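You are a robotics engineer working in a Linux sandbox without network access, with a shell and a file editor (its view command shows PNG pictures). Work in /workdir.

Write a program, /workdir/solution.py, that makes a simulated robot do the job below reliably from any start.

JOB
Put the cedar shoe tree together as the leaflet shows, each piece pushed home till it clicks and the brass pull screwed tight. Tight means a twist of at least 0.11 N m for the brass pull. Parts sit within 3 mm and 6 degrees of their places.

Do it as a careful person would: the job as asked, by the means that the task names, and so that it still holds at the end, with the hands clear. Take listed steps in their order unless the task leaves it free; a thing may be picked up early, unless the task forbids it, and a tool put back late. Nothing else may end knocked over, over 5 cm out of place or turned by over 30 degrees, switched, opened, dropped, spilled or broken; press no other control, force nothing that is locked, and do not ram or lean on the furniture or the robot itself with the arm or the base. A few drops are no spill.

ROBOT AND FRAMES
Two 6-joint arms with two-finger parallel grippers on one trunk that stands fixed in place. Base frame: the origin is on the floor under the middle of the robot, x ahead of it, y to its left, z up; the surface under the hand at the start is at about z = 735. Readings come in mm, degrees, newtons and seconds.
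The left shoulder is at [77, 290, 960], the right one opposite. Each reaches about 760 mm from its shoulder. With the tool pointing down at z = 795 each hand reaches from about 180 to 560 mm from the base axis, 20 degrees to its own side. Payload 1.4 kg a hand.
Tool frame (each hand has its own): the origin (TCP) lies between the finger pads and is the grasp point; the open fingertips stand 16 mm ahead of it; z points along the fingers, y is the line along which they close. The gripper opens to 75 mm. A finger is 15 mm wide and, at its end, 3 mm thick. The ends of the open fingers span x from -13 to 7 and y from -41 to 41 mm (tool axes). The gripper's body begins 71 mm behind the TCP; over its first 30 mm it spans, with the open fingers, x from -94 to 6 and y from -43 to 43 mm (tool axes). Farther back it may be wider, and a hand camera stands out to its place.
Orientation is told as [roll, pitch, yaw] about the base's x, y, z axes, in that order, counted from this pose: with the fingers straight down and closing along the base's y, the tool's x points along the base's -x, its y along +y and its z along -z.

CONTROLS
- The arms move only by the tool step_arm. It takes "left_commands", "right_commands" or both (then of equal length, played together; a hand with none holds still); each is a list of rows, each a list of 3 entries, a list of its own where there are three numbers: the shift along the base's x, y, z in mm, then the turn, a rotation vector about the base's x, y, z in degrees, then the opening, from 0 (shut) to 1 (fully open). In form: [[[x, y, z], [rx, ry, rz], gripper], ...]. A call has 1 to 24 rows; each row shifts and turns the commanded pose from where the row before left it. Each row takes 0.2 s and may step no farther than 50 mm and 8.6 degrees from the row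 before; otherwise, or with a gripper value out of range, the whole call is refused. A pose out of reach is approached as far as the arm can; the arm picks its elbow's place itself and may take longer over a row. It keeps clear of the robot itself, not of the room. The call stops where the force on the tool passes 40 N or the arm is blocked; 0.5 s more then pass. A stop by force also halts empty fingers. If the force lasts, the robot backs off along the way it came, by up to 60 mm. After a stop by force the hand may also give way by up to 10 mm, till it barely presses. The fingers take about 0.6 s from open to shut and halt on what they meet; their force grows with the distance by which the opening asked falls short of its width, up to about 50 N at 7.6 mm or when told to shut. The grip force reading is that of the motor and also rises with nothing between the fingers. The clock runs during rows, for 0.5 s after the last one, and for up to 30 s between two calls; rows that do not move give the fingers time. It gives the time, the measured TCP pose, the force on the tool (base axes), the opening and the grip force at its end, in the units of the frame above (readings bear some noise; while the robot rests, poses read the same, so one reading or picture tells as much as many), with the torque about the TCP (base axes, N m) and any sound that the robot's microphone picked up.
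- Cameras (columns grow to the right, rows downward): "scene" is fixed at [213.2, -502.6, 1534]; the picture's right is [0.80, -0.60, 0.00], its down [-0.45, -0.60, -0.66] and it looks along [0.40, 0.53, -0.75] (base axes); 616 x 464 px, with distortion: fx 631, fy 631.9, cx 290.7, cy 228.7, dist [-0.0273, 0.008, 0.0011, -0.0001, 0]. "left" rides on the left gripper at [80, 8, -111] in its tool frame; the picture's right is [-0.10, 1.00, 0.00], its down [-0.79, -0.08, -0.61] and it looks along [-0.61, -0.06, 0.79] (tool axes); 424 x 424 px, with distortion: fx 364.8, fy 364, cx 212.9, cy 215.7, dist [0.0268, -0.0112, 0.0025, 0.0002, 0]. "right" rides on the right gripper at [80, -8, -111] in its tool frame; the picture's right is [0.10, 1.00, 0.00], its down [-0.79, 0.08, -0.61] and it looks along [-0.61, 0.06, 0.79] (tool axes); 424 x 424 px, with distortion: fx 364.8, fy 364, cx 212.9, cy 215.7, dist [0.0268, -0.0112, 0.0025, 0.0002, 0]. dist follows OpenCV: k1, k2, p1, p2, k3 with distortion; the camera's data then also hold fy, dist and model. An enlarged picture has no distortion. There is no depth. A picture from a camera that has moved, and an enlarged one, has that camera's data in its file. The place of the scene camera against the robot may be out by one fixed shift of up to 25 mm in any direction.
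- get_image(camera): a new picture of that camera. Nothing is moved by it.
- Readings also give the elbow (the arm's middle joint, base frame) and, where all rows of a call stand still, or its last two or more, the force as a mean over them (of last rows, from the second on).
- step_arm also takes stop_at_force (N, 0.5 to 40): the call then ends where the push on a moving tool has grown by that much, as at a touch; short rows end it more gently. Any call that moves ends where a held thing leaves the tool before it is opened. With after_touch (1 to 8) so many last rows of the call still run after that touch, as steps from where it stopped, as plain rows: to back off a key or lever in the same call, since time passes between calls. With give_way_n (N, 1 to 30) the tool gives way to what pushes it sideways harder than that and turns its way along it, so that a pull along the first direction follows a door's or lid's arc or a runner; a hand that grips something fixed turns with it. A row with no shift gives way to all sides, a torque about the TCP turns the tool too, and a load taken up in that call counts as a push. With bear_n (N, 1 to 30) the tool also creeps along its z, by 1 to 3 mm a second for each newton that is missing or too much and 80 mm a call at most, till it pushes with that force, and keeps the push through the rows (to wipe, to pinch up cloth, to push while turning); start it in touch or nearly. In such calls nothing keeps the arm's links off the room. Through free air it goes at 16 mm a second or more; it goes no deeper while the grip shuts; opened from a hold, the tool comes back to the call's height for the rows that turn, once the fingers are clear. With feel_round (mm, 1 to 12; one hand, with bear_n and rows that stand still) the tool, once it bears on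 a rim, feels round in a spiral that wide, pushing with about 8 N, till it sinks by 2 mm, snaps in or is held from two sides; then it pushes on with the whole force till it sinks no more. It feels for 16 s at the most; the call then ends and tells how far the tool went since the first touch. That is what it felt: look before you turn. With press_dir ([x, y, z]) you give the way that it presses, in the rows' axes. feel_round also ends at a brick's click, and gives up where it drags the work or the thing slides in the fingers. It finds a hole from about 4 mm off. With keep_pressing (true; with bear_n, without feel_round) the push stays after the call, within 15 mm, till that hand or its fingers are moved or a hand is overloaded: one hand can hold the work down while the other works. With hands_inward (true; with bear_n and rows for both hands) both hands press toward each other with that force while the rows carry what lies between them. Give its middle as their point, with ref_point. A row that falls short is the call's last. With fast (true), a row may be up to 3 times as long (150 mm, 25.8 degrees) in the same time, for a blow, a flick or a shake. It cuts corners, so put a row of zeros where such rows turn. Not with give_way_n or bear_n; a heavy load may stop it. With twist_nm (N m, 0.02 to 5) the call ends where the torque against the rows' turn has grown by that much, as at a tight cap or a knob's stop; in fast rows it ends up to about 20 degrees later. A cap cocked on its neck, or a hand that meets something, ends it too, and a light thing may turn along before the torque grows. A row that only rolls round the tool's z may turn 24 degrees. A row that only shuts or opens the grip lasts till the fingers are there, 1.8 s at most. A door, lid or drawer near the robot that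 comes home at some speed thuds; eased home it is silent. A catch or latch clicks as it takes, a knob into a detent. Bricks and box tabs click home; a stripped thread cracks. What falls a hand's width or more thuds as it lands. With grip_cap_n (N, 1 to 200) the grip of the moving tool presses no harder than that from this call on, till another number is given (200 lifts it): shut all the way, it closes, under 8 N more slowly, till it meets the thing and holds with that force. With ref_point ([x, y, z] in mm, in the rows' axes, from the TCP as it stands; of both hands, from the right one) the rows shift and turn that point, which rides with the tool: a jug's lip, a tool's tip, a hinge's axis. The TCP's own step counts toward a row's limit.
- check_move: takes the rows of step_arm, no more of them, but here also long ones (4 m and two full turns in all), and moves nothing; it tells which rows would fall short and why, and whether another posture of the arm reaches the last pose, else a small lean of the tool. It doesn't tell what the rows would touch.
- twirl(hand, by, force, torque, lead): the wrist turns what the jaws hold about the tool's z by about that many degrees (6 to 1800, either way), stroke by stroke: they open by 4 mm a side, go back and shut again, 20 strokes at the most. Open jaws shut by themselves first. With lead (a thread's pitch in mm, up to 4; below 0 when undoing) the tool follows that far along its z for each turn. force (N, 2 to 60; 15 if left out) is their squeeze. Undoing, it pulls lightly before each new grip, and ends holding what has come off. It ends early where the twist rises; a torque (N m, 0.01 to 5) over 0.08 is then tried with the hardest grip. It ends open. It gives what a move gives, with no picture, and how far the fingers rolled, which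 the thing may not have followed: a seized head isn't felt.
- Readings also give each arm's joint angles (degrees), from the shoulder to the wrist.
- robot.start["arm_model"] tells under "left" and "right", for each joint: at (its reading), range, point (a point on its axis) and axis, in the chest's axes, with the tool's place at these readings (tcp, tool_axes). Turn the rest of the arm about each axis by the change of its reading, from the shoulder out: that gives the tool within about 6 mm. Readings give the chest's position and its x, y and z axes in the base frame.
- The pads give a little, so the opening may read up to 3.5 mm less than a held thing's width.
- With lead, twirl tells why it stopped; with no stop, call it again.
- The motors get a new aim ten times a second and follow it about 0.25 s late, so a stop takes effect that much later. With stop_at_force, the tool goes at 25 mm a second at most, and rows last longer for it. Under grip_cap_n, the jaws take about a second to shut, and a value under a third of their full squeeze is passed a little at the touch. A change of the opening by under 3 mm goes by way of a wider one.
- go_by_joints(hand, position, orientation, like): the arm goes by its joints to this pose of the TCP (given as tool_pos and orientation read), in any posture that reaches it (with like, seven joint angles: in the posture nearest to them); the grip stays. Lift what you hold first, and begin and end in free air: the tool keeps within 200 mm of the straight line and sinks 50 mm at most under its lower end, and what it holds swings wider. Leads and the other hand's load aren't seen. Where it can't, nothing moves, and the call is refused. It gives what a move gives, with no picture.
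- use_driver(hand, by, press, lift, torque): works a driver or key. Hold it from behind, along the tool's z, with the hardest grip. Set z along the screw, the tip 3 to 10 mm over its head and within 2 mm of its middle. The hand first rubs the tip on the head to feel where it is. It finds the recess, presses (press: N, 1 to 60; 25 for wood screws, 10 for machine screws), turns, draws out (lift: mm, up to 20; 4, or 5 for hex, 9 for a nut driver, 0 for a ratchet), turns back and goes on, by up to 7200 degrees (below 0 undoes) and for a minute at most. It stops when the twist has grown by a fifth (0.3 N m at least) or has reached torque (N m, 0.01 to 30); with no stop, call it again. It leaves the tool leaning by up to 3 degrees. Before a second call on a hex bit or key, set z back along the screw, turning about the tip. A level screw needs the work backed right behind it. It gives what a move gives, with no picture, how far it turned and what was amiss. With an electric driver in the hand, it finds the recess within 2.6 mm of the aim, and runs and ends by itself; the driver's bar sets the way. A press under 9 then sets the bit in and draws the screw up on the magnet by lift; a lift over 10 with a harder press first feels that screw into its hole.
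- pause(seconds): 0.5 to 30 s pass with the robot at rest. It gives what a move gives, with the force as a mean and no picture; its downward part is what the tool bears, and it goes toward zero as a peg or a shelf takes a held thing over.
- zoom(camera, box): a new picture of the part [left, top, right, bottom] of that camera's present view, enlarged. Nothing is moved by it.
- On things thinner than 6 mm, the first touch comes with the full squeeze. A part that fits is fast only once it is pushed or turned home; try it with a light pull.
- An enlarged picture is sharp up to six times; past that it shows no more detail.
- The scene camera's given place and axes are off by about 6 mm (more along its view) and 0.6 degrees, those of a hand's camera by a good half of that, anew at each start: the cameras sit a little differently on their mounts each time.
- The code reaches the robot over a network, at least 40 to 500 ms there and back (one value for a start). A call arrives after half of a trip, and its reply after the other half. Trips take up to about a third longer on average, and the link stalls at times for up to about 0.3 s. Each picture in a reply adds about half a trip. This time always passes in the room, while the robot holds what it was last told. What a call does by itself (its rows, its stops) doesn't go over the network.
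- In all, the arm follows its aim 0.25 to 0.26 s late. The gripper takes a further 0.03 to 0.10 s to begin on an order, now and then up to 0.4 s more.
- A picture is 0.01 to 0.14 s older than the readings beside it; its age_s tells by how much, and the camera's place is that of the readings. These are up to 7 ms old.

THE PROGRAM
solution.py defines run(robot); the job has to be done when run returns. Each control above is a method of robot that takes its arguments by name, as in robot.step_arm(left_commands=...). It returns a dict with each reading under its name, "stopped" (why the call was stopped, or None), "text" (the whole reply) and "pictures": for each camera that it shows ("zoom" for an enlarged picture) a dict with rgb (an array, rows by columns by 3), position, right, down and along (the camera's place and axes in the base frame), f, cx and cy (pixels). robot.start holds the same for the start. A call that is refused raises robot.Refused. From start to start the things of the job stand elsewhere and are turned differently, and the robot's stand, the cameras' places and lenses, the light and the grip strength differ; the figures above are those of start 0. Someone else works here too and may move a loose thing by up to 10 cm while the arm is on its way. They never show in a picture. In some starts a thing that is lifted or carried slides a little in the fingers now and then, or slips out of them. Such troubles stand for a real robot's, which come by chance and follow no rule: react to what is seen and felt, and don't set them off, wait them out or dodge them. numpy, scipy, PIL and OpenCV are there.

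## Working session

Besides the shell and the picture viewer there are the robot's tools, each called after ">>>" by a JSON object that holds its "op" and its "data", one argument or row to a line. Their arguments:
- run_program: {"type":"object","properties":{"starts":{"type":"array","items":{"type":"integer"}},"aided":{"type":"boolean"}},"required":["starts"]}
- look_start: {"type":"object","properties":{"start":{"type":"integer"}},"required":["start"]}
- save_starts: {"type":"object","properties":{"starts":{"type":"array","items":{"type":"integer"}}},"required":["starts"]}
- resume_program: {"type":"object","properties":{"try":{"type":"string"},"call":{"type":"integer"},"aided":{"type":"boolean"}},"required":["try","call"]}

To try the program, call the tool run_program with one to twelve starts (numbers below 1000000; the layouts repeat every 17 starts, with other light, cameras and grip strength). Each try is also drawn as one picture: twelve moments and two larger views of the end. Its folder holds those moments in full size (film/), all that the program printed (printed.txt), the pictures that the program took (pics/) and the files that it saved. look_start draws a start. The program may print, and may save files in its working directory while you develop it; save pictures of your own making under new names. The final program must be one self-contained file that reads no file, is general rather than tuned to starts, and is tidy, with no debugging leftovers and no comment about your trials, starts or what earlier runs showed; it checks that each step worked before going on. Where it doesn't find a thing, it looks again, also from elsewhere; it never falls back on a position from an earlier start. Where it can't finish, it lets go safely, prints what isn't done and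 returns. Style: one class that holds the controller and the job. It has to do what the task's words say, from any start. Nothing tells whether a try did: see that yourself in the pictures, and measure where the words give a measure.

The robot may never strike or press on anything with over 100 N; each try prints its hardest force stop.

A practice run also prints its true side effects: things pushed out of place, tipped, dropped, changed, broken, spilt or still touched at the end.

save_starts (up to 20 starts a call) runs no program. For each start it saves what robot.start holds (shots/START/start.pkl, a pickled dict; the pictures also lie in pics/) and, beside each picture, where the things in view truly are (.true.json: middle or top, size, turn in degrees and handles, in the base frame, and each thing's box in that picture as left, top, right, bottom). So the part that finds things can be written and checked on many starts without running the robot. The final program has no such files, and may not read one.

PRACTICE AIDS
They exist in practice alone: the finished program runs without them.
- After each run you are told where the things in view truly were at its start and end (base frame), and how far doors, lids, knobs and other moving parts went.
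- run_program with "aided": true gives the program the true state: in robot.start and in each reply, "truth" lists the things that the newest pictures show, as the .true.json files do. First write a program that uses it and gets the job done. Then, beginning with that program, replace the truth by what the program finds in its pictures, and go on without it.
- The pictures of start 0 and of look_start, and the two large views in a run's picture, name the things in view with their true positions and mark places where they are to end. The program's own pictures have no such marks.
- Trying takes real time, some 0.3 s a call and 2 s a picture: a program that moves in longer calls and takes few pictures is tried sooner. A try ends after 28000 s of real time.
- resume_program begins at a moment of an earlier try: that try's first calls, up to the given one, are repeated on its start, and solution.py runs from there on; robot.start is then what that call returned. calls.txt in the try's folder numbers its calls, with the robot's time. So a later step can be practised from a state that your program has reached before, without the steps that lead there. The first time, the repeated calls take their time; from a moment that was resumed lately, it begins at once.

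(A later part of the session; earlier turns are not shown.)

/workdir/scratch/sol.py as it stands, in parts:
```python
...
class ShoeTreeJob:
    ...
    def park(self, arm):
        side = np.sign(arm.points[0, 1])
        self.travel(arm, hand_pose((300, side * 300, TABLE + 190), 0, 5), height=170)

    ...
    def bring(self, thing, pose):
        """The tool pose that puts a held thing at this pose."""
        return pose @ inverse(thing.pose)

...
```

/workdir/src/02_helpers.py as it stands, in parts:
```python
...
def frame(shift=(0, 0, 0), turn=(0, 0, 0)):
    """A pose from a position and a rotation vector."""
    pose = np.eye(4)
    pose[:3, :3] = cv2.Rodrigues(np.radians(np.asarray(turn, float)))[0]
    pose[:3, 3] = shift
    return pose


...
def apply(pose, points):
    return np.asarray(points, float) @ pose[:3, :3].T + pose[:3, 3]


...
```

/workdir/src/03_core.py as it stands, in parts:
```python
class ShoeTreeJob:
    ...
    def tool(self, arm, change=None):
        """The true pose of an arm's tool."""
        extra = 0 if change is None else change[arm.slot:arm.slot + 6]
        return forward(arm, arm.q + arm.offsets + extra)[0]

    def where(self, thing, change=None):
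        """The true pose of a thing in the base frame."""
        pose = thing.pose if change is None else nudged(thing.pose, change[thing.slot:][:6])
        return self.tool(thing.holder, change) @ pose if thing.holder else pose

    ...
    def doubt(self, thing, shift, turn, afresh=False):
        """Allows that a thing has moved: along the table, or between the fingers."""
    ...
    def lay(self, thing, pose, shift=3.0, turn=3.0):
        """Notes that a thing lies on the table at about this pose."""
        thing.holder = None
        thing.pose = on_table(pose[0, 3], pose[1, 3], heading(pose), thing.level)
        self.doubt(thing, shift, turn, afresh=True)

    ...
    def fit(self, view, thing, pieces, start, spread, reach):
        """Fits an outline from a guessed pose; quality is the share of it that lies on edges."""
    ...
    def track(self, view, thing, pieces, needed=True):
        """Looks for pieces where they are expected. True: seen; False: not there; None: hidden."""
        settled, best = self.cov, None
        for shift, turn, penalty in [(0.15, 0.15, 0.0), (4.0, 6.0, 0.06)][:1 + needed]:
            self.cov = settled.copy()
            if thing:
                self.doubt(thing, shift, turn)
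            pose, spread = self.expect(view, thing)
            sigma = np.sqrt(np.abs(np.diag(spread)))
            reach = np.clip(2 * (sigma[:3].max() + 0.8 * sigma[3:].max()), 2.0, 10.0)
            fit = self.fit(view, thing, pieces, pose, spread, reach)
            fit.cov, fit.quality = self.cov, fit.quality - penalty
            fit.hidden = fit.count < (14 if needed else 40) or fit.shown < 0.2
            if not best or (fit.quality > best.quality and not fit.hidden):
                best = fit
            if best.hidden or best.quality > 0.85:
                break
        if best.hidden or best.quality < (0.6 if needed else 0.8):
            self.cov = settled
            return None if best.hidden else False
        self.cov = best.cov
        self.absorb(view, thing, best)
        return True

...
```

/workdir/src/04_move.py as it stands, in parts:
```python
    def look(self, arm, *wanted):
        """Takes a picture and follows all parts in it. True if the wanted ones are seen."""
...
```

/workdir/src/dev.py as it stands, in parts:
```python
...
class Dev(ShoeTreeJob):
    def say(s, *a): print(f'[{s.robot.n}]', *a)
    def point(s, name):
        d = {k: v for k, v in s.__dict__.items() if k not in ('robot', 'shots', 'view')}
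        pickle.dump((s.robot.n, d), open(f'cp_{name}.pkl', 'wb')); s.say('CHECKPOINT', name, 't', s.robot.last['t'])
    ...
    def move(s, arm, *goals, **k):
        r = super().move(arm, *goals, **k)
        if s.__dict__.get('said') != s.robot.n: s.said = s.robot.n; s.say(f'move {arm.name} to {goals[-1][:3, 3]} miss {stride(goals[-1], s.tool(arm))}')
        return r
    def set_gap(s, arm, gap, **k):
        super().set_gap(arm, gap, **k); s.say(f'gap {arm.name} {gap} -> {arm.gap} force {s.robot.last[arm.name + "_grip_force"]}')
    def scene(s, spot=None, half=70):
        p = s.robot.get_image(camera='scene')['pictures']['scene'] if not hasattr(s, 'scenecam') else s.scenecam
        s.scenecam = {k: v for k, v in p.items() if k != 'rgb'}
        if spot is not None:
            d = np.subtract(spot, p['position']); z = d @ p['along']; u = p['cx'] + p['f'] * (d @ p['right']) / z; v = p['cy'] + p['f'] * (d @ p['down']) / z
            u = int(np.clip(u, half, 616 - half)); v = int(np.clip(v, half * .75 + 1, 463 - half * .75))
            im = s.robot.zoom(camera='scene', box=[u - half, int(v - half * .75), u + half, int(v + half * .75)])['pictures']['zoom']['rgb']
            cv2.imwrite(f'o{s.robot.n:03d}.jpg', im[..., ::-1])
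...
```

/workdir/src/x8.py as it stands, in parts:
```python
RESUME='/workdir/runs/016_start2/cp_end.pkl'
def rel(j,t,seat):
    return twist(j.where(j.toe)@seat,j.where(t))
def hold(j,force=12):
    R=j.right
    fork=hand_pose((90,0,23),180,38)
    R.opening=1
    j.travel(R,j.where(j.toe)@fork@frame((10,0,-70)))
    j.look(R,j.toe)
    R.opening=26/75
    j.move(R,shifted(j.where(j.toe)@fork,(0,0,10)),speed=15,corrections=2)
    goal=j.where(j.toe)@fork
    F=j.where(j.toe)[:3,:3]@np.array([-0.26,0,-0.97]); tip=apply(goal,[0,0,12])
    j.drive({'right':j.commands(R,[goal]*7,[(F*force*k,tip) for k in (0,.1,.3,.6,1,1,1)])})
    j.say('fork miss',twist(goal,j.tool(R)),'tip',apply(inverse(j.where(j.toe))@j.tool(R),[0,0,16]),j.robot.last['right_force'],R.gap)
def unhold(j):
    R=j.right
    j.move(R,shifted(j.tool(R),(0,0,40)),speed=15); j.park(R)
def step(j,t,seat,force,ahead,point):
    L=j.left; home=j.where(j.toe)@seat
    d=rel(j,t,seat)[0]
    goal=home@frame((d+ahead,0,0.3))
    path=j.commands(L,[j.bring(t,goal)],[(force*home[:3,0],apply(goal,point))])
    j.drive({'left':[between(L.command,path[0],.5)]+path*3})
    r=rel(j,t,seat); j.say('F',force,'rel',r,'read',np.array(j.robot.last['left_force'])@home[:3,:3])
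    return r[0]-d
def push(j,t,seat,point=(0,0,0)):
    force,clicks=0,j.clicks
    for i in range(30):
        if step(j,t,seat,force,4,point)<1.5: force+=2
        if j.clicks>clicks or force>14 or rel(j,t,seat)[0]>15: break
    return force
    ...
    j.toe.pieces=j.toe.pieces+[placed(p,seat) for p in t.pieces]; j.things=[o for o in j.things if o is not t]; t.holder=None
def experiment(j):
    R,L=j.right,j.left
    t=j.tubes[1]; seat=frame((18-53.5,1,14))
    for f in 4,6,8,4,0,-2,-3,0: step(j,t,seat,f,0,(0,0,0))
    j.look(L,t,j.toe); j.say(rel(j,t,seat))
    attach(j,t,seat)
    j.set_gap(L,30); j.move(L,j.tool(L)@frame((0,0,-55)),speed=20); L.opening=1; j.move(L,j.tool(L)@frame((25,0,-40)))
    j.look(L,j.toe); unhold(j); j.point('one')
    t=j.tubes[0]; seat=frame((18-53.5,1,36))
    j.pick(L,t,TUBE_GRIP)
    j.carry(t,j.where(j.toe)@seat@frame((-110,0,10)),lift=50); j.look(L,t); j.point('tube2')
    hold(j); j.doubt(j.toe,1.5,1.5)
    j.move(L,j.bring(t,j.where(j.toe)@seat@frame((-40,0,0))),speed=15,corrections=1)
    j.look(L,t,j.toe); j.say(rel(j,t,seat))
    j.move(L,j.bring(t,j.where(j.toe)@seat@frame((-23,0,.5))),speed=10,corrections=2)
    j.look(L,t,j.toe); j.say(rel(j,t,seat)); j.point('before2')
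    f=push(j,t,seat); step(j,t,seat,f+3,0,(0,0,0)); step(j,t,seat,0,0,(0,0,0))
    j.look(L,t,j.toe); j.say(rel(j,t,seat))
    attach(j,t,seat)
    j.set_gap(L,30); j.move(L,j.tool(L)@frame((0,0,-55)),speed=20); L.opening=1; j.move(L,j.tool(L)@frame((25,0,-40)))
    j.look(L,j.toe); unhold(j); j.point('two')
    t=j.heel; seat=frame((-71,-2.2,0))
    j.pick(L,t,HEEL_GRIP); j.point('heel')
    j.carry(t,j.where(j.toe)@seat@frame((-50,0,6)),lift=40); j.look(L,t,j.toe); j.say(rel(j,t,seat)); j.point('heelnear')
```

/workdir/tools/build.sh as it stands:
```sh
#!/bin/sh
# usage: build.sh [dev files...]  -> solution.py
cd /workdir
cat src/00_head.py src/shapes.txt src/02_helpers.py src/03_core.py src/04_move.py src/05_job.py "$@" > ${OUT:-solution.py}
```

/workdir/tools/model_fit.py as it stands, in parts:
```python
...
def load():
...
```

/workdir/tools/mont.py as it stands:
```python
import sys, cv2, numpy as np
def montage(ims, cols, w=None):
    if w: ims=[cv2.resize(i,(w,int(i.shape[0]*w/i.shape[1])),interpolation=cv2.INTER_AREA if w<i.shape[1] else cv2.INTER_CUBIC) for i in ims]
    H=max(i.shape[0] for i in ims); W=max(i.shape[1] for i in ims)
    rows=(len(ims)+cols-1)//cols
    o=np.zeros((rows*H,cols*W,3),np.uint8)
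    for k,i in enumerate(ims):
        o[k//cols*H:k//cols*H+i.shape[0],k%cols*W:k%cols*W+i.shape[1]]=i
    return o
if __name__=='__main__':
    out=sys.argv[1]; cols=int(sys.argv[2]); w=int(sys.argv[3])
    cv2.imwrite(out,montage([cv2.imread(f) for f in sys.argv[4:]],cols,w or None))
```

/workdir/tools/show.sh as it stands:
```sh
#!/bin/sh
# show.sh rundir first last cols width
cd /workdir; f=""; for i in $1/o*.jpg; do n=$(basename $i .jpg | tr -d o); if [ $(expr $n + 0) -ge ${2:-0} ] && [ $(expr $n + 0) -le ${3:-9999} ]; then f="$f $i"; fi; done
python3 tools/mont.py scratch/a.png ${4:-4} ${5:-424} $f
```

>>> {"op": "resume_program", "data": {
  "try": "016_start2",
  "call": 116,
  "aided": true
}}

```text
start 2: the program ran to its end; ended at 252 s after 64 calls; force stops 0; side effects: wt heel is still touched; picture: runs/017_start2/film.png
truly, at the start (base frame, mm): cedar toe block middle [549.0, -249.0, 761.0], turned -168.0 degrees; cedar side wing middle [442.0, -255.0, 759.0], turned -78.0 degrees; brass tube middle [459.0, -73.0, 753.0], turned -170.0 degrees; brass tube middle [498.0, -65.0, 753.0], turned -170.0 degrees; cedar heel block middle [518.0, 44.0, 760.0], turned 18.0 degrees; brass pull middle [443.0, -459.0, 749.0], turned -68.0 degrees; pivot pin middle [430.0, 128.0, 759.0], turned 180.0 degrees; last pin middle [430.0, 180.0, 773.0], turned 180.0 degrees; pin block middle [430.0, 180.0, 749.0], turned -90.0 degrees; pivot pin middle [430.0, 232.0, 759.0], turned 180.0 degrees; tube rest middle [479.0, -69.0, 744.0], turned -80.0 degrees; knurled nut middle [505.0, 175.0, 744.0], turned 180.0 degrees; tie bar middle [567.0, 175.0, 740.0], turned -88.0 degrees; shoe tree leaflet middle [690.0, -186.0, 868.0], turned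 -91.0 degrees
truly, at the end (base frame, mm): cedar toe block middle [369.0, -75.0, 761.0], turned 110.0 degrees; cedar side wing middle [327.0, -78.0, 759.0], turned -48.0 degrees; brass tube middle [336.0, 14.0, 749.0], turned -167.0 degrees; brass tube middle [336.0, 14.0, 771.0], turned 14.0 degrees; cedar heel block middle [310.0, 125.0, 766.0], turned 16.0 degrees; brass pull middle [443.0, -459.0, 749.0], turned -68.0 degrees; pivot pin middle [430.0, 128.0, 759.0], turned 180.0 degrees; last pin middle [430.0, 180.0, 773.0], turned 180.0 degrees; pin block middle [430.0, 180.0, 749.0], turned -90.0 degrees; tube rest middle [479.0, -69.0, 744.0], turned -80.0 degrees; tie bar middle [567.0, 175.0, 740.0], turned -88.0 degrees; shoe tree leaflet middle [690.0, -186.0, 868.0], turned -91.0 degrees
1.3  -0.2   0.    0.1]
[154] CHECKPOINT before2 t 213.7
[155] F 0 rel [-18.7   0.8  -0.2   0.2   0.3  -0.1] read [-0.8 -0.1  0. ]
[156] F 0 rel [-17.4  -0.3  -0.6   0.1   0.3   0.3] read [-1.5 -0.9 -0.1]
[157] F 2 rel [-10.1   0.1   0.1   0.   -0.4  -0. ] read [-1.4 -0.2 -1.4]
[158] F 2 rel [-3.1  0.   0.1  0.4 -0.6 -0.2] read [-1.2  0.3 -2.2]
  [159] step_arm: heard: snap 
[159] F 2 rel [-0.8 -0.   0.9  0.4  0.2  0.1] read [-3.9 -0.5  1.9]
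[160] F 5 rel [-0.   0.7  1.1  0.4 -0.2  0. ] read [-5.3 -0.1  1.5]
[161] F 0 rel [-1.5  0.4 -0.1  0.2  0.3  0.2] read [-2.7 -1.5  3. ]
[162] track left toe block: True q=[0.97] shown=0.32 n=136 [-1.5 -0.9  1.3 -0.1  0.6 -0.3] vs truth [-5.5  4.1  0. ] 
[162] track left first tube held: True q=[0.83, 1.0] shown=0.21 n=25 [ 0.5 -0.   0.4 -0.   0.6 -0.1] 
[162] [ 0.1  0.2 -0.9  0.4  0.3  0.4]
[163] gap left 30 -> 29.8 force 0.1
[164] move left to [322.5  50.1 824.9] miss [-0.  -1.2 -1.3 -0.  -0.2  0.3]
[165] move left to [313.1  86.  851.2] miss [ 1.1  0.5  0.4 -0.1  0.  -0.1]
[166] track left toe block: True q=[0.92] shown=0.57 n=274 [-1.8  2.5  1.1  0.2  0.1  0.2] vs truth [-6.3  4.9  0. ] 
[167] move right to [ 358.3 -112.9  809.6] miss [ 0.8 -0.9 -0.5  0.1 -0.1 -0.1]
[168] move right to [ 298.6 -300.   940.9] miss [ 0.5  1.4  1.   0.1 -0.1  0.3]
[168] CHECKPOINT two t 235.7
[169] move left to [515.7  97.  842.8] miss [-0.4 -0.5  1.4 -0.  -0.3 -0.2]
[170] track left toe block: True q=[0.91] shown=0.24 n=144 [-3.   2.7 -5.7  0.2 -0.2 -0.2] vs truth [-6.9  6.3  0. ] 
[170] track left heel block: True q=[0.91] shown=1.00 n=180 [ 1.2 -0.2 -0.2 -0.  -0.  -0.1] vs truth [-6.5  8.4  0. ] 
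[171] move left to [511.3  64.  816.1] miss [-1.6  1.4 -1.5 -0.   0.   0.1]
[172] track left heel block: True q=[0.89] shown=1.00 n=183 [ 2.3 -0.5  0.6  0.1 -0.  -0.2] vs truth [-6.5  8.4  0. ] 
[173] move left to [511.1  62.7 811.2] miss [ 0.2  0.1 -0.9  0.   0.1  0.3]
[176] move left to [509.6  47.6 758.4] miss [-1.  -0.2 -0.9  0.1  0.1  0. ]
[177] gap left 0 -> 51.2 force 33.0
[178] track left heel block held: True q=[0.68, 0.68] shown=0.95 n=168 [ 0.9 -0.2  0.4  0.2  0.1 -0. ] vs truth [-6.2  7.5  0.5] 
[178] CHECKPOINT heel t 247.6
[179] move left to [299.1 127.9 764.7] miss [ 0.4 -1.  -0.6  0.2  0.4 -0.1]
[180] track left heel block held: True q=[0.77, 0.77] shown=0.81 n=144 [-0. -0.  0.  0. -0.  0.] vs truth [-11.4   7.4  -0.9] 
[180] [-49.3  -0.8   5.   -0.2   0.2  -0.1]
[180] CHECKPOINT heelnear t 251.5
[180] CHECKPOINT end t 251.5
```

```bash
cd /workdir; head -62 runs/017_start2/printed.txt; tools/show.sh runs/017_start2 125 180 4 424
```

```text
[117] F 4 rel [0.5 0.6 0.6 0.3 0.2 0.1] read [-1.3  1.1 -0.3]
[118] F 6 rel [ 1.2  0.8  0.6  0.4 -0.2  0. ] read [-4.7  0.7  0.4]
[119] F 8 rel [ 1.9  1.1  1.   0.4 -0.2  0.1] read [-7.7  0.2 -0.7]
[120] F 4 rel [ 0.9  0.5  0.7  0.1  0.1 -0. ] read [-4.1 -1.4 -0.1]
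[121] F 0 rel [-0.3  0.1  0.2 -0.   0.4  0.1] read [0.8 0.9 0.7]
[122] F -2 rel [-2.4  1.7 -0.1  0.1  0.4  0.3] read [ 2.   0.1 -0.6]
[123] F -3 rel [-4.5  1.1 -0.2  0.1  0.3  0.1] read [3.6 0.5 0.4]
[124] F 0 rel [-3.3  1.5  0.5  0.4 -0.3 -0.1] read [ 3.8  2.3 -0.4]
[125] track left toe block: True q=[1.0] shown=0.39 n=19 [-0.9  0.5 -0.8 -0.   0.1  0.1] vs truth [-3.6  3.3  0. ] 
[125] track left second tube held: True q=[0.99] shown=0.48 n=59 [-0.2 -0.   0.2  0.   0.7 -0. ] 
[125] [-2.7 -0.3  1.3  0.4  0.2 -0.2]
[126] gap left 30 -> 29.8 force 0.1
[127] move left to [323.2  49.3 806.6] miss [ 2.6 -1.6  1.6 -0.3 -0.  -0.3]
[128] move left to [316.7  84.4 836.5] miss [-0.7 -1.3  1.3 -0.2 -0.2 -0.1]
[129] track left toe block: True q=[0.94] shown=0.70 n=252 [-5.6  0.1  1.4 -0.2  0.7  0. ] vs truth [-4.4  5.2  0. ] 
[129] track left first tube: False q=[0.63] shown=0.48 n=44  
[129] detect left first tube: False  
[130] move right to [ 359.6 -112.3  810.2] miss [-0.8  0.1 -0.7  0.2 -0.   0.2]
[131] move right to [ 298.6 -300.   940.9] miss [ 0.1 -0.  -2.   0.1  0.2  0.1]
[131] CHECKPOINT one t 180.6
[132] move left to [482.2  10.9 840.8] miss [ 0.5  0.1 -0.6 -0.5 -0.3  0.2]
[133] track left heel block: True q=[0.98] shown=0.43 n=86 [-0.7  2.7 -2.6  0.1 -0.1  0.6] vs truth [-5.1  7.2  0. ] 
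[133] track left first tube: True q=[0.42, 0.66] shown=1.00 n=127 [ 0.8  0.4  0.5 -0.  -0.2  2.1] 
[134] move left to [487.6 -31.5 797.6] miss [-1.3 -0.4 -4.9  0.4  0.5 -0.3]
[135] track left heel block: True q=[1.0] shown=0.25 n=52 [ 2.8  0.1  0.4  0.1 -0.1 -0.2] vs truth [-5.1  7.2  0. ] 
[135] track left first tube: True q=[0.74, 0.72] shown=1.00 n=139 [ 0.3  0.   0.1 -0.  -0.1 -0.1] 
[136] move left to [488.  -33.5 792.9] miss [ 0.9 -2.9  0.8 -0.2 -0.2 -0.3]
[139] move left to [490.1 -45.2 760. ] miss [-0.8 -0.6  0.9  0.1  0.1 -0.1]
[140] gap left 0 -> 7.8 force 45.2
[141] track left first tube held: True q=[0.7, 0.64] shown=0.61 n=81 [ 0.7  0.   0.7  0.  -1.4  0.4] 
[142] move left to [301.2 136.2 790.3] miss [-5.2  3.2 -0.2  0.3  0.2 -0. ]
[143] track left first tube held: True q=[0.29, 0.98] shown=0.61 n=74 [-0.1  0.1  1.9 -0.   3.5 -0.2] 
[143] CHECKPOINT tube2 t 196.0
[144] move right to [ 374.2 -164.1  819.6] miss [-0.1 -1.6 -2.  -0.6 -0.1 -0.2]
[145] track right toe block: True q=[0.74, 0.75] shown=0.54 n=198 [-1.  -0.   0.1 -0.1 -0.3 -0.3] vs truth [-5.2  5.7  0. ] 
[145] track right heel block: False q=[0.71] shown=0.36 n=48  
[145] detect right heel block: False  
[145] track right first tube held: None q=[0.61] shown=0.70 n=21  
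[147] move right to [ 361.2 -114.   780.6] miss [ 0.6  0.4  0.4 -0.1 -0.1 -0.1]
[148] fork miss [-0.2  2.   1.3 -0.5  0.1 -0.3] tip [89.1 -2.1 22.1] [0.1, -0.7, 9.1] 26.2
[150] move left to [317.2  69.2 777.6] miss [-1.4  1.1 -1.1  0.3 -0.1 -0.1]
[151] track left toe block: True q=[1.0] shown=0.43 n=20 [-1.4 -2.7 -1.5 -0.2  0.2 -0.2] vs truth [-5.6  5.4  0. ] 
[151] track left first tube held: True q=[0.95] shown=0.44 n=54 [ 0.2  0.  -0.2 -0.  -0.1  0.1] 
[151] [-40.2   0.4  -0.1   0.4  -0.1   0.2]
[153] move left to [320.9  52.7 778.3] miss [ 0.4  0.1  0.8 -0.   0.3  0.1]
[154] track left first tube held: True q=[1.0] shown=0.32 n=39 [-0.1 -0.   0.1 -0.   0.  -0. ] 
[154] [-23.4  -0.5   1.3  -0.2   0.    0.1]
[154] CHECKPOINT before2 t 213.7
[155] F 0 rel [-18.7   0.8  -0.2   0.2   0.3  -0.1] read [-0.8 -0.1  0. ]
[156] F 0 rel [-17.4  -0.3  -0.6   0.1   0.3   0.3] read [-1.5 -0.9 -0.1]
[157] F 2 rel [-10.1   0.1   0.1   0.   -0.4  -0. ] read [-1.4 -0.2 -1.4]
[158] F 2 rel [-3.1  0.   0.1  0.4 -0.6 -0.2] read [-1.2  0.3 -2.2]
  [159] step_arm: heard: snap 
[159] F 2 rel [-0.8 -0.   0.9  0.4  0.2  0.1] read [-3.9 -0.5  1.9]
[160] F 5 rel [-0.   0.7  1.1  0.4 -0.2  0. ] read [-5.3 -0.1  1.5]
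[161] F 0 rel [-1.5  0.4 -0.1  0.2  0.3  0.2] read [-2.7 -1.5  3. ]
[162] track left toe block: True q=[0.97] shown=0.32 n=136 [-1.5 -0.9  1.3 -0.1  0.6 -0.3] vs truth [-5.5  4.1  0. ] 
[162] track left first tube held: True q=[0.83, 1.0] shown=0.21 n=25 [ 0.5 -0.   0.4 -0.   0.6 -0.1] 
[162] [ 0.1  0.2 -0.9  0.4  0.3  0.4]
[163] gap left 30 -> 29.8 force 0.1
[164] move left to [322.5  50.1 824.9] miss [-0.  -1.2 -1.3 -0.  -0.2  0.3]
[165] move left to [313.1  86.  851.2] miss [ 1.1  0.5  0.4 -0.1  0.  -0.1]
```

View /workdir/scratch/a.png

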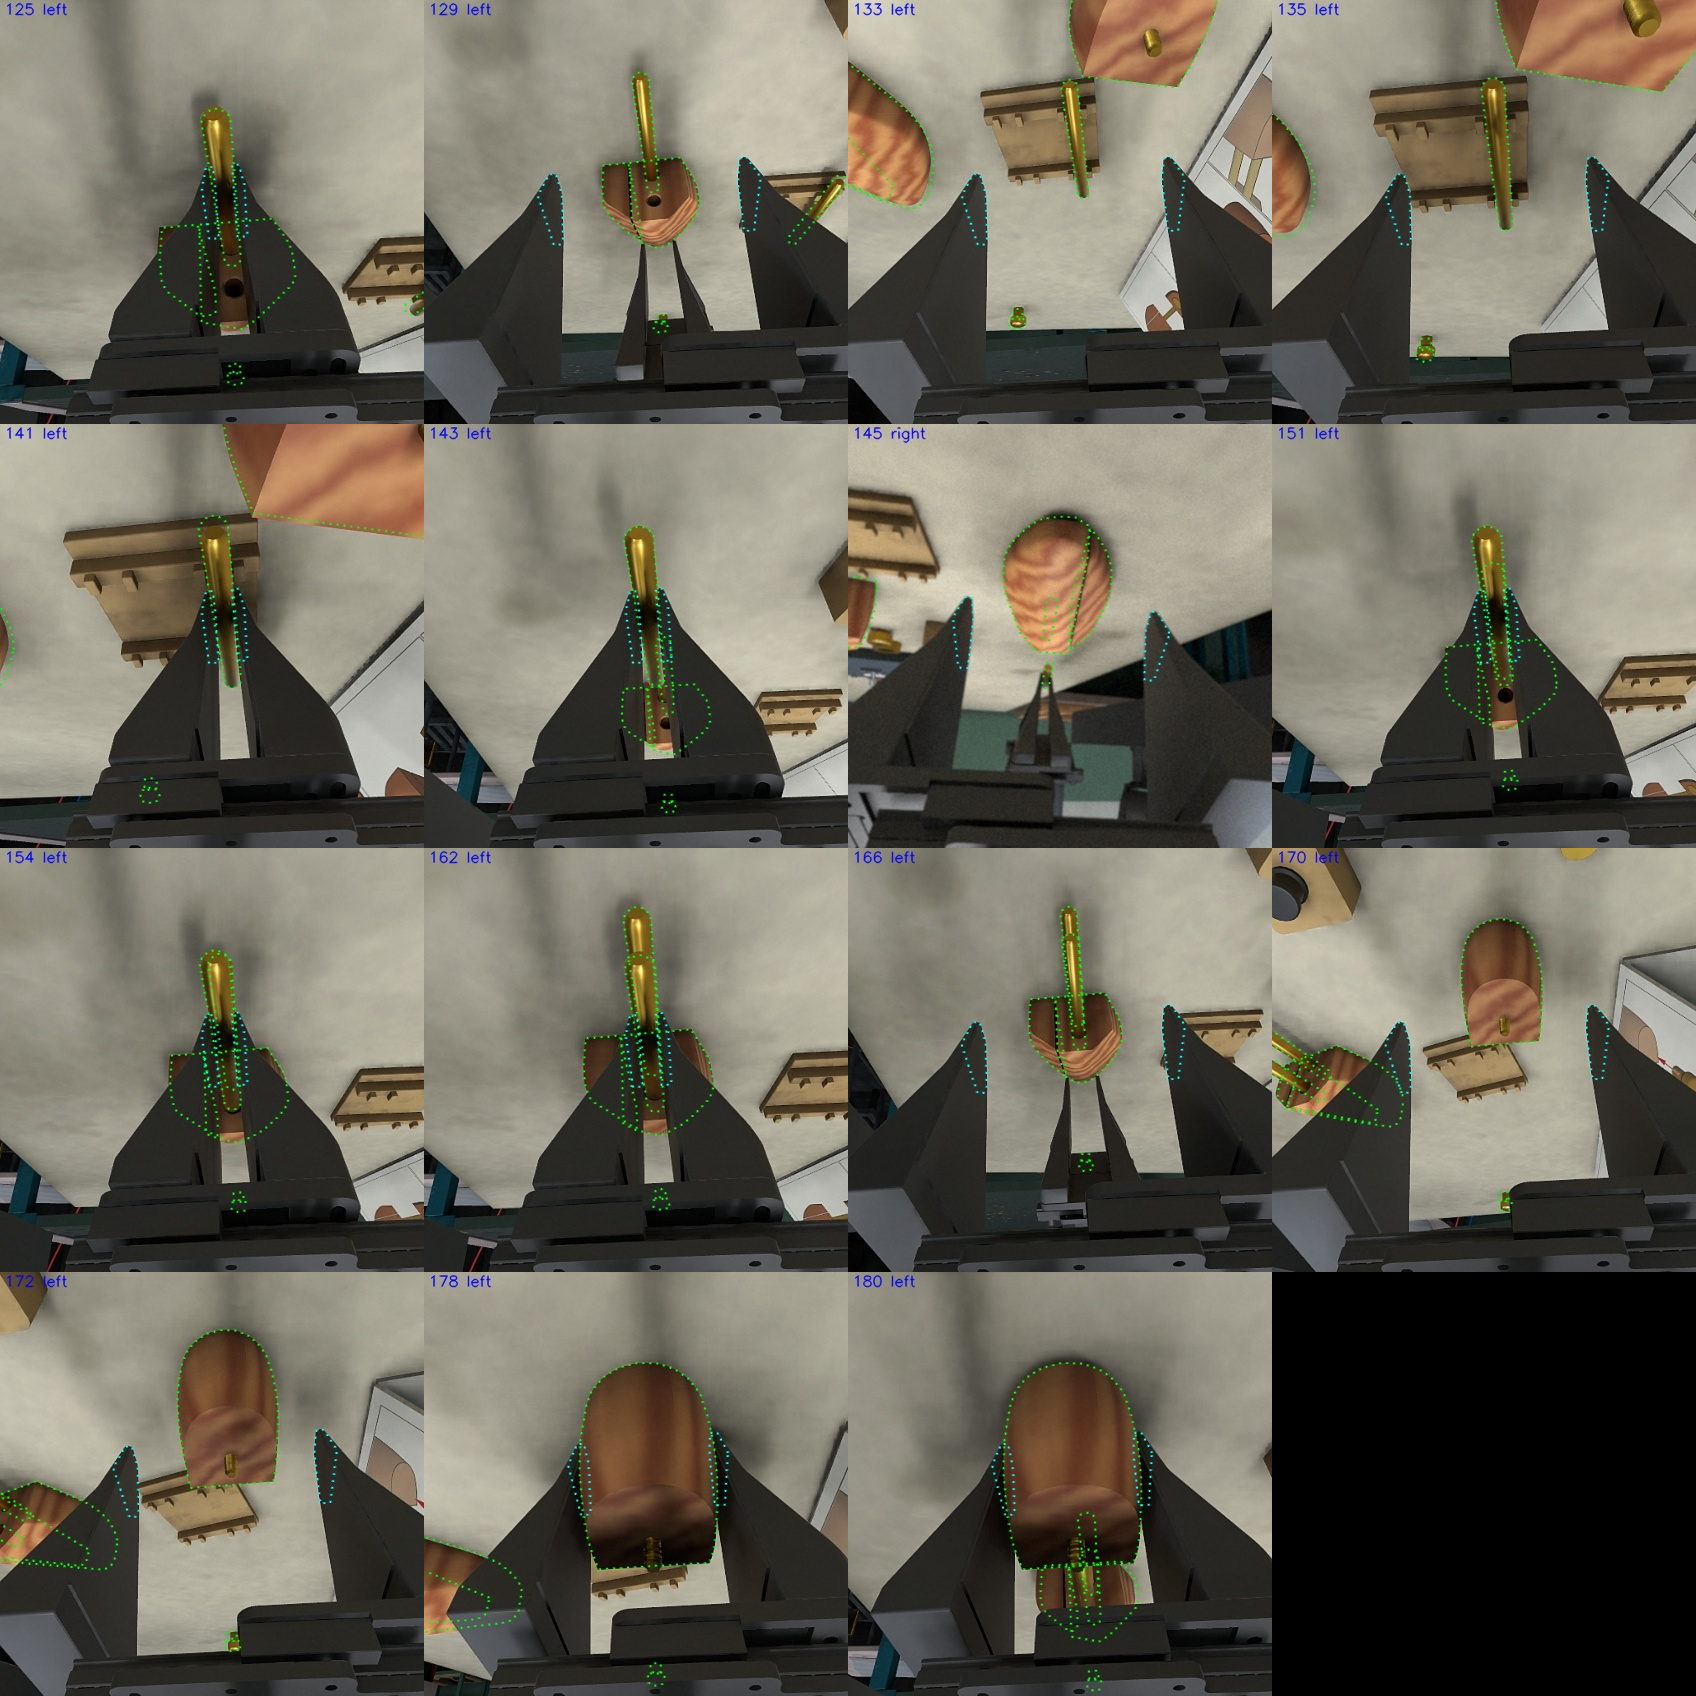

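```bash
cd /workdir; python3 - <<'E'
p='src/03_core.py'; s=open(p).read()
s=s.replace("fit.hidden = fit.count < (14 if needed else 40) or fit.shown < 0.2","fit.hidden = fit.count < (40 if not needed else 14 if fit.shown > 0.2 else 30)")
open(p,'w').write(s)
s=open('src/x8.py').read()
s=s[:s.index('def experiment')].replace('016_start2/cp_end','017_start2/cp_end').replace("[-0.26,0,-0.97]","[-0.12,0,-1]")
open('src/xlib.py','w').write(s[s.index('def rel'):])
open('src/x9.py','w').write('''RESUME='/workdir/runs/017_start2/cp_end.pkl'
def experiment(j):
    R,L=j.right,j.left
    t=j.heel; seat=frame((-71,-2.2,0))
    j.look(L,t,j.toe); j.say(rel(j,t,seat))
    hold(j); j.doubt(j.toe,1.5,1.5)
    j.move(L,j.bring(t,j.where(j.toe)@seat@frame((-28,0,2))),speed=10,corrections=1)
    j.look(L,t,j.toe); j.say(rel(j,t,seat))
    j.move(L,j.bring(t,j.where(j.toe)@seat@frame((-23,0,.5))),speed=10,corrections=2)
    j.look(L,t,j.toe); j.say(rel(j,t,seat)); j.point('before')
    f=push(j,t,seat,(0,3,25)); step(j,t,seat,f+3,0,(0,3,25));step(j,t,seat,f+6,0,(0,3,25)); step(j,t,seat,0,0,(0,0,0))
    j.look(L,t,j.toe); j.say(rel(j,t,seat)); j.point('pushed')
    j.lay(t,j.where(t))
    j.set_gap(L,75); j.move(L,j.tool(L)@frame((0,0,-60)),speed=20); j.move(L,j.tool(L)@frame((25,0,-40)))
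    j.look(L,j.toe,t); j.say(rel(j,t,seat)); 
    im=j.robot.zoom(camera='left',box=[170,90,290,210])['pictures']['zoom']['rgb']; cv2.imwrite(f'o{j.robot.n:03d}.jpg',im[...,::-1])
    unhold(j); j.park(L); j.scene(apply(j.where(j.toe),(-20,0,30)),100)
''')
E
tools/build.sh src/dev.py src/xlib.py src/x9.py
```

```text
(no output)
```

>>> {"op": "resume_program", "data": {
  "try": "017_start2",
  "call": 180,
  "aided": true
}}

```text
start 2: the program ran to its end; ended at 304 s after 35 calls; force stops 0; side effects: none; picture: runs/018_start2/film.png
truly, at the start (base frame, mm): cedar toe block middle [549.0, -249.0, 761.0], turned -168.0 degrees; cedar side wing middle [442.0, -255.0, 759.0], turned -78.0 degrees; brass tube middle [459.0, -73.0, 753.0], turned -170.0 degrees; brass tube middle [498.0, -65.0, 753.0], turned -170.0 degrees; cedar heel block middle [518.0, 44.0, 760.0], turned 18.0 degrees; brass pull middle [443.0, -459.0, 749.0], turned -68.0 degrees; pivot pin middle [430.0, 128.0, 759.0], turned 180.0 degrees; last pin middle [430.0, 180.0, 773.0], turned 180.0 degrees; pin block middle [430.0, 180.0, 749.0], turned -90.0 degrees; pivot pin middle [430.0, 232.0, 759.0], turned 180.0 degrees; tube rest middle [479.0, -69.0, 744.0], turned -80.0 degrees; knurled nut middle [505.0, 175.0, 744.0], turned 180.0 degrees; tie bar middle [567.0, 175.0, 740.0], turned -88.0 degrees; shoe tree leaflet middle [690.0, -186.0, 868.0], turned -91.0 degrees
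truly, at the end (base frame, mm): cedar toe block middle [370.0, -80.0, 761.0], turned -5.0 degrees; cedar side wing middle [328.0, -83.0, 759.0], turned -9.0 degrees; brass tube middle [337.0, 9.0, 749.0], turned -166.0 degrees; brass tube middle [337.0, 9.0, 771.0], turned 14.0 degrees; cedar heel block middle [318.0, 72.0, 760.0], turned -160.0 degrees; brass pull middle [443.0, -459.0, 749.0], turned -68.0 degrees; last pin middle [429.0, 184.0, 773.0], turned 178.0 degrees; pin block middle [429.0, 184.0, 749.0], turned -93.0 degrees; pivot pin middle [427.0, 132.0, 759.0], turned 178.0 degrees; tie bar middle [567.0, 175.0, 740.0], turned -88.0 degrees; tube rest middle [479.0, -69.0, 744.0], turned -80.0 degrees; shoe tree leaflet middle [690.0, -186.0, 868.0], turned -91.0 degrees
e q=[0.91] shown=0.80 n=144 [ 0.2  0.  -0.1  0.  -0.3  0.1] vs truth [-9.3  7.5  0.3] 
[190] [-27.8   0.9   1.2   0.3   0.2   0.2]
[191] move left to [303.5  98.2 778.4] miss [-0.2  0.2  0.8  0.   0.1 -0.3]
[192] track left toe block: True q=[0.84, 0.84] shown=0.22 n=93 [-0.7 -0.2  0.3  0.  -0.1 -0. ] vs truth [-9.   8.3  0. ] 
[192] track left heel block held: True q=[0.92] shown=0.80 n=143 [ 0.1  0.  -0.   0.  -0.1  0. ] vs truth [-8.7  6.7 -0. ] 
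[192] [-22.7  -0.9   1.    0.1   0.   -0.2]
[192] CHECKPOINT before t 268.8
[193] F 0 rel [-19.5  -0.3   0.9   0.1   0.3   0.2] read [-1.4  0.2  0.7]
[194] F 0 rel [-14.7   0.4   1.2   0.1   0.    0.2] read [-3.4 -1.8 -0.3]
[195] F 0 rel [-12.3   0.2   0.3  -0.1   0.4   0.1] read [-2.3 -0.8  1.2]
[196] F 0 rel [-8.9  0.6  1.1 -0.1  0.2  0.3] read [-1.7  0.4  0. ]
[197] F 0 rel [-5.5  0.3  0.9 -0.1  0.1  0.3] read [-0.6  0.4  1.1]
[198] F 0 rel [ 0.3  1.2  1.1  0.2 -0.1  0.2] read [0.6 1.4 1. ]
[199] F 0 rel [2.1 0.5 1.  0.1 0.2 0.4] read [-0.8 -0.5  1.8]
[200] F 0 rel [ 1.9  0.4  1.  -0.1  0.8  0.3] read [-2.5  0.2  0.6]
[201] F 2 rel [2.8 0.6 1.  0.  0.6 0.2] read [-3.8  0.4  2.6]
  [202] step_arm: heard: snap 
[202] F 4 rel [4.9 0.3 1.3 0.  0.5 0.2] read [-5.1  1.1  1.1]
[203] F 7 rel [ 6.   1.2  2.1  0.2 -0.2  0.1] read [-5.1 -1.2 -1.4]
[204] F 10 rel [11.9  2.9  2.7  0.4 -1.  -0.1] read [-9.6 -0.7 -0.3]
[205] F 0 rel [ 8.4  0.7  1.  -0.1  0.4  0. ] read [-1.6 -0.   0.8]
[206] track left toe block: True q=[0.79, 0.79] shown=0.19 n=90 [ 3.1  0.5  1.6  0.2 -0.3 -0.1] vs truth [-10.   13.2   0. ] 
[206] track left heel block held: True q=[0.83, 0.83] shown=0.76 n=136 [-0.1  0.  -0.1  0.   0.1  0.1] vs truth [-9.1  9.3 -0.1] 
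[206] [ 5.1 -0.8 -0.5 -0.2  0.7  0.1]
[206] CHECKPOINT pushed t 287.8
[207] gap left 75 -> 75.0 force 0.0
[208] move left to [304.3  89.9 834.3] miss [ 0.1 -0.3  1.5 -0.1 -0.2  0.1]
[209] move left to [296.  125.8 864.9] miss [ 1.5  0.6 -0.1 -0.  -0.2  0.4]
[210] track left toe block: True q=[0.85] shown=0.30 n=122 [-2.6  1.7 -0.7 -0.   0.3  0.3] vs truth [-10.3  13.6   0. ] 
[210] track left heel block: True q=[0.97] shown=1.00 n=179 [-1.4  0.5 -0.8  0.  -0.1  0.4] vs truth [-9.3  9.9  0. ] 
[210] [ 3.3 -0.3  0.   0.   0.   0.7]
[212] move right to [ 359.6 -118.6  808.8] miss [ 1.7  0.9  0.5  0.2 -0.  -0.1]
[213] move right to [ 298.6 -300.   940.9] miss [-0.1 -0.6  0.2  0.  -0.  -0.2]
[214] move left to [298.6 300.  940.9] miss [-0.2 -1.4 -1.7 -0.1  0.1 -0.3]
[215] CHECKPOINT end t 304.2
```

```bash
cd /workdir; head -20 runs/018_start2/printed.txt; tools/show.sh runs/018_start2 181 215 3 500
```

```text
[181] track left toe block: True q=[0.6, 0.6] shown=0.36 n=15 [-1.2 -1.8 -1.1 -0.2  0.2 -0.1] vs truth [-6.8  7.   0. ] 
[181] track left heel block held: True q=[0.08, 0.78] shown=1.00 n=180 [ -7.1  -0.4 -20.9  -2.9   4.    2.9] vs truth [-9.2  7.4 -0.7] 
[181] [-36.   14.2  -1.   -0.4   0.5   2.8]
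[182] move right to [ 371.6 -161.3  819.6] miss [-0.6 -2.3  0.9 -0.4  0.2 -0.2]
[183] track right toe block: True q=[0.71, 0.68] shown=0.45 n=186 [-0.7 -0.5 -0.2  0.3 -0.   0.5] vs truth [-6.8  7.   0. ] 
[183] track right heel block held: True q=[0.86] shown=0.53 n=47 [-1.2  1.4  1.7  0.1  0.8 -0.4] vs truth [-8.6  9.   0.6] 
[186] move right to [ 359.4 -111.7  780.6] miss [-0.1 -0.5 -1.4 -0.  -0.1 -0.2]
[187] fork miss [ 2.8  1.6 -0.2 -0.2  0.9  0.2] tip [92.5 -1.6 21.3] [1.0, 0.1, 10.0] 26.5
[189] move left to [303.7 102.1 779.8] miss [ 0.4  0.6  0.7  0.  -0.5 -0.1]
[190] track left toe block: True q=[0.9] shown=0.25 n=104 [-1.  -0.9  2.2  0.3 -0.5 -0.1] vs truth [-8.7  7.9  0. ] 
[190] track left heel block held: True q=[0.91] shown=0.80 n=144 [ 0.2  0.  -0.1  0.  -0.3  0.1] vs truth [-9.3  7.5  0.3] 
[190] [-27.8   0.9   1.2   0.3   0.2   0.2]
[191] move left to [303.5  98.2 778.4] miss [-0.2  0.2  0.8  0.   0.1 -0.3]
[192] track left toe block: True q=[0.84, 0.84] shown=0.22 n=93 [-0.7 -0.2  0.3  0.  -0.1 -0. ] vs truth [-9.   8.3  0. ] 
[192] track left heel block held: True q=[0.92] shown=0.80 n=143 [ 0.1  0.  -0.   0.  -0.1  0. ] vs truth [-8.7  6.7 -0. ] 
[192] [-22.7  -0.9   1.    0.1   0.   -0.2]
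[192] CHECKPOINT before t 268.8
[193] F 0 rel [-19.5  -0.3   0.9   0.1   0.3   0.2] read [-1.4  0.2  0.7]
[194] F 0 rel [-14.7   0.4   1.2   0.1   0.    0.2] read [-3.4 -1.8 -0.3]
[195] F 0 rel [-12.3   0.2   0.3  -0.1   0.4   0.1] read [-2.3 -0.8  1.2]
```

View /workdir/scratch/a.png

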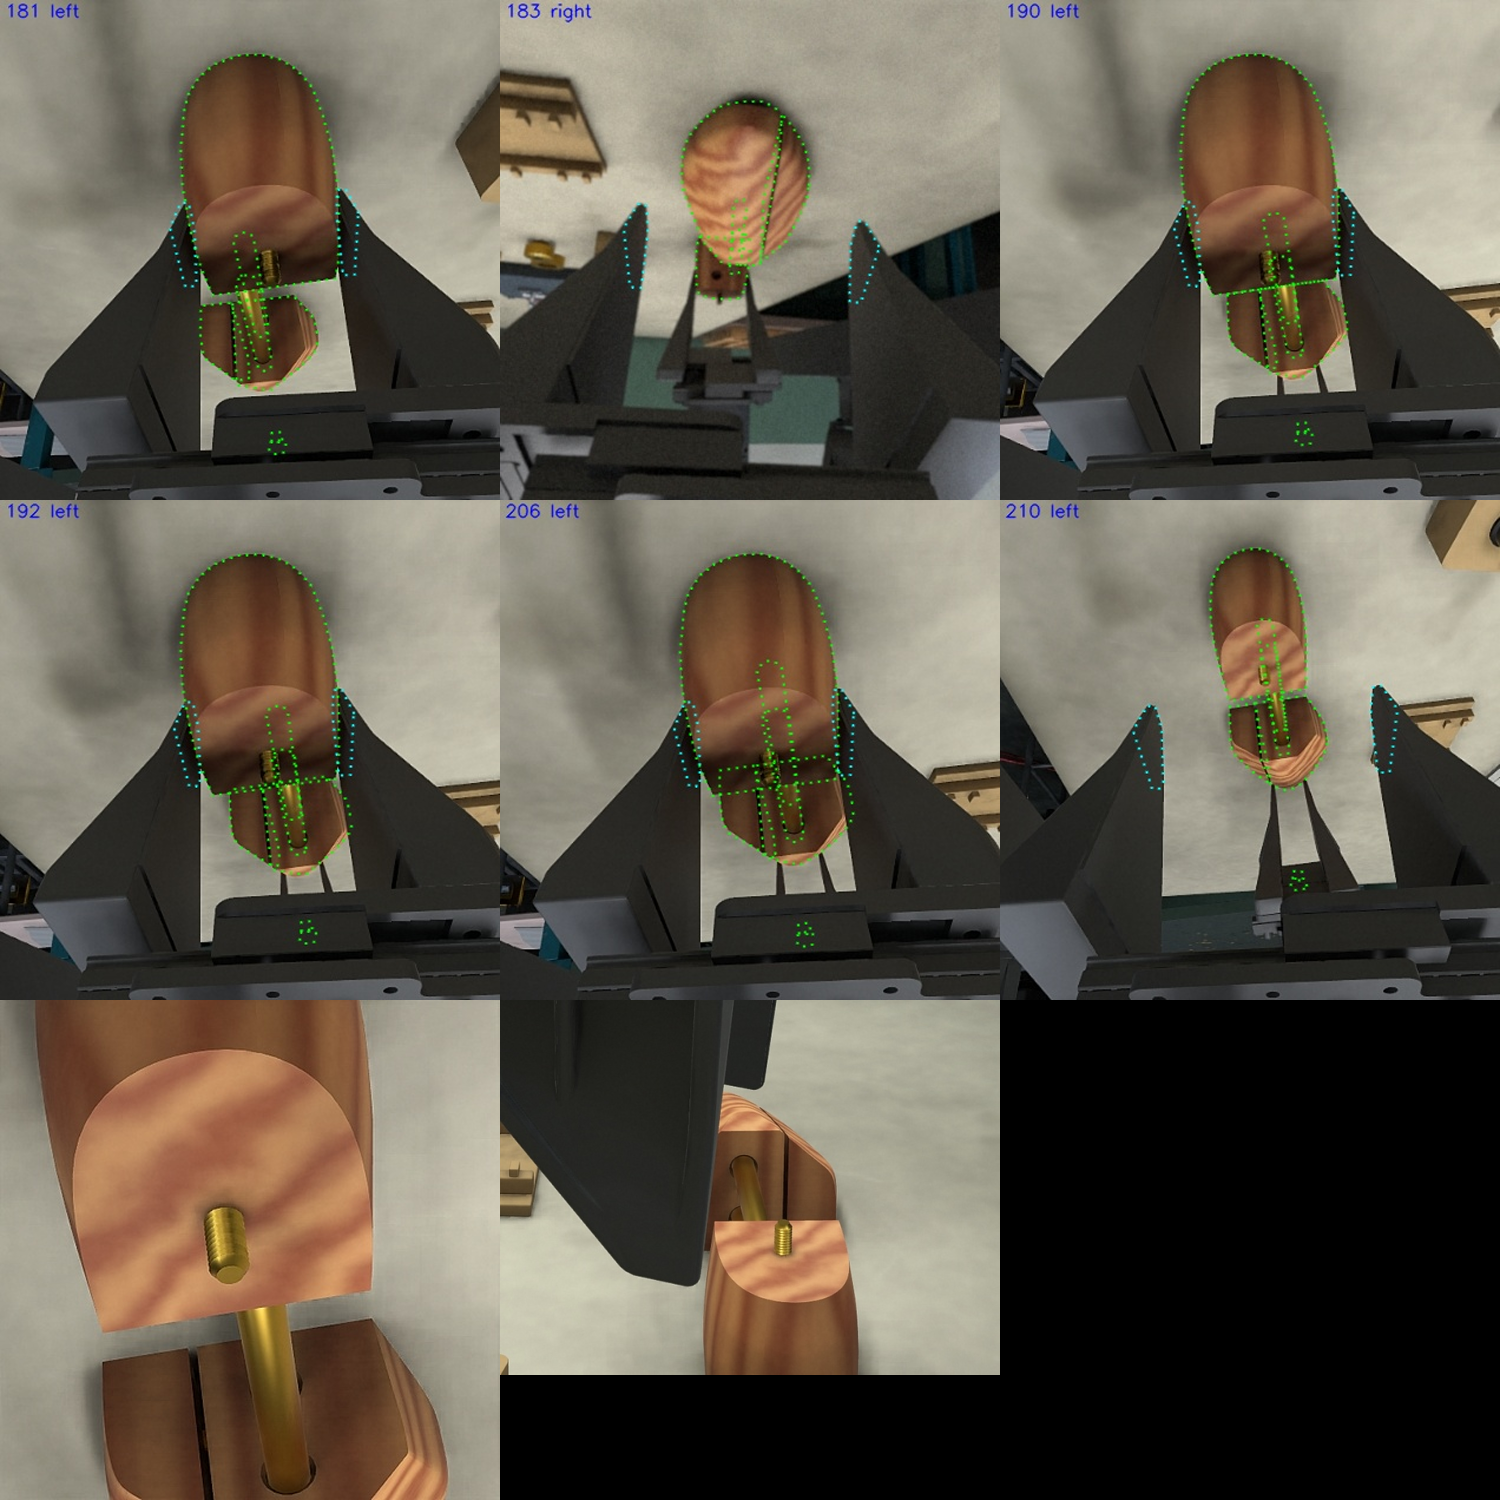

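```bash
cd /workdir; ls runs/018_start2/film; sed -n 170,184p runs/018_start2/calls.txt; sed -n 170,184p runs/017_start2/calls.txt; python3 - <<'E'
import pickle,numpy as np
np.set_printoptions(suppress=True,precision=1,linewidth=200)
a=pickle.load(open('runs/017_start2/v180.pkl','rb'))[1]['pictures']['left']; b=pickle.load(open('runs/018_start2/v181.pkl','rb'))[1]['pictures']['left']
for p in a,b: print(p['position'],p['along'])
L=pickle.load(open('runs/017_start2/log.pkl','rb'))
for n,kw,o in L[-4:]:
    print(n,{k:o[k] for k in o if k.startswith('left_') or k in('t','stopped')})
    if n=='step_arm': print(np.array([r[0] for r in kw['left_commands']]))
E
```

```text
00_157s.png
01_166s.png
02_175s.png
03_185s.png
04_196s.png
05_207s.png
06_236s.png
07_252s.png
08_266s.png
09_280s.png
10_300s.png
11_304s.png
170 238.2 s get_image
171 240.0 s step_arm
172 240.1 s get_image
173 241.4 s step_arm
174 243.4 s step_arm
175 244.6 s step_arm
176 245.8 s step_arm
177 247.6 s step_arm
178 247.7 s get_image
179 252.0 s step_arm
180 252.1 s get_image
181 252.3 s get_image
182 257.8 s step_arm
183 257.9 s get_image
184 260.4 s step_arm
170 238.2 s get_image
171 240.0 s step_arm
172 240.1 s get_image
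173 241.4 s step_arm
174 243.4 s step_arm
175 244.6 s step_arm
176 245.8 s step_arm
177 247.6 s step_arm
178 247.7 s get_image
179 251.5 s step_arm
180 251.6 s get_image
[288.  222.8 845.5] [ 0.1 -0.8 -0.5]
[298.9 213.  852.7] [ 0.2 -0.9 -0.5]
step_arm {'stopped': None, 't': 247.6, 'left_tool_pos': [515.8, 31.0, 762.4], 'left_orientation': [2.1, -18.8, -95.9], 'left_force': [2.0, 0.0, 0.8], 'left_mean force': [2.32, -1.21, -0.22], 'left_ft_torque': [-0.01, 0.04, 0.01], 'left_finger_gap': 51.2, 'left_grip_force': 33.0, 'left_joint angles': [29.7, 66.1, 0.0, 51.5, 52.7, 73.8, -64.5], 'left_elbow': [287.2, 170.9, 1066.9]}
[[0. 0. 0.]]
get_image {'stopped': None}
step_arm {'stopped': None, 't': 251.5, 'left_tool_pos': [307.2, 111.0, 767.2], 'left_orientation': [-0.2, -19.2, -76.1], 'left_force': [-1.0, -0.5, -1.5], 'left_mean force': [0.18, 0.21, 0.4], 'left_ft_torque': [-0.01, 0.01, -0.01], 'left_finger_gap': 51.2, 'left_grip_force': 32.5, 'left_joint angles': [35.7, 22.5, 0.0, 131.4, 11.3, 77.5, -38.8], 'left_elbow': [158.0, 229.0, 1204.0]}
[[  1.3  -0.2  23.7]
 [ -0.4   0.2  20.1]
 [-26.9   9.3  -2.3]
 [-25.7  10.1  -0.1]
 [-25.8  10.1  -0.1]
 [-25.9  10.1  -0.1]
 [-26.   10.1  -0.1]
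 [-26.1  10.1  -0.1]
 [-26.2  10.1  -0.1]
 [-26.3  10.1  -0. ]
 [ -1.    1.5 -21.1]
 [  0.   -0.  -13.2]
 [  0.   -0.   -4.4]
 [  0.    0.    0. ]
 [  0.    0.    0. ]]
get_image {'stopped': None}
```

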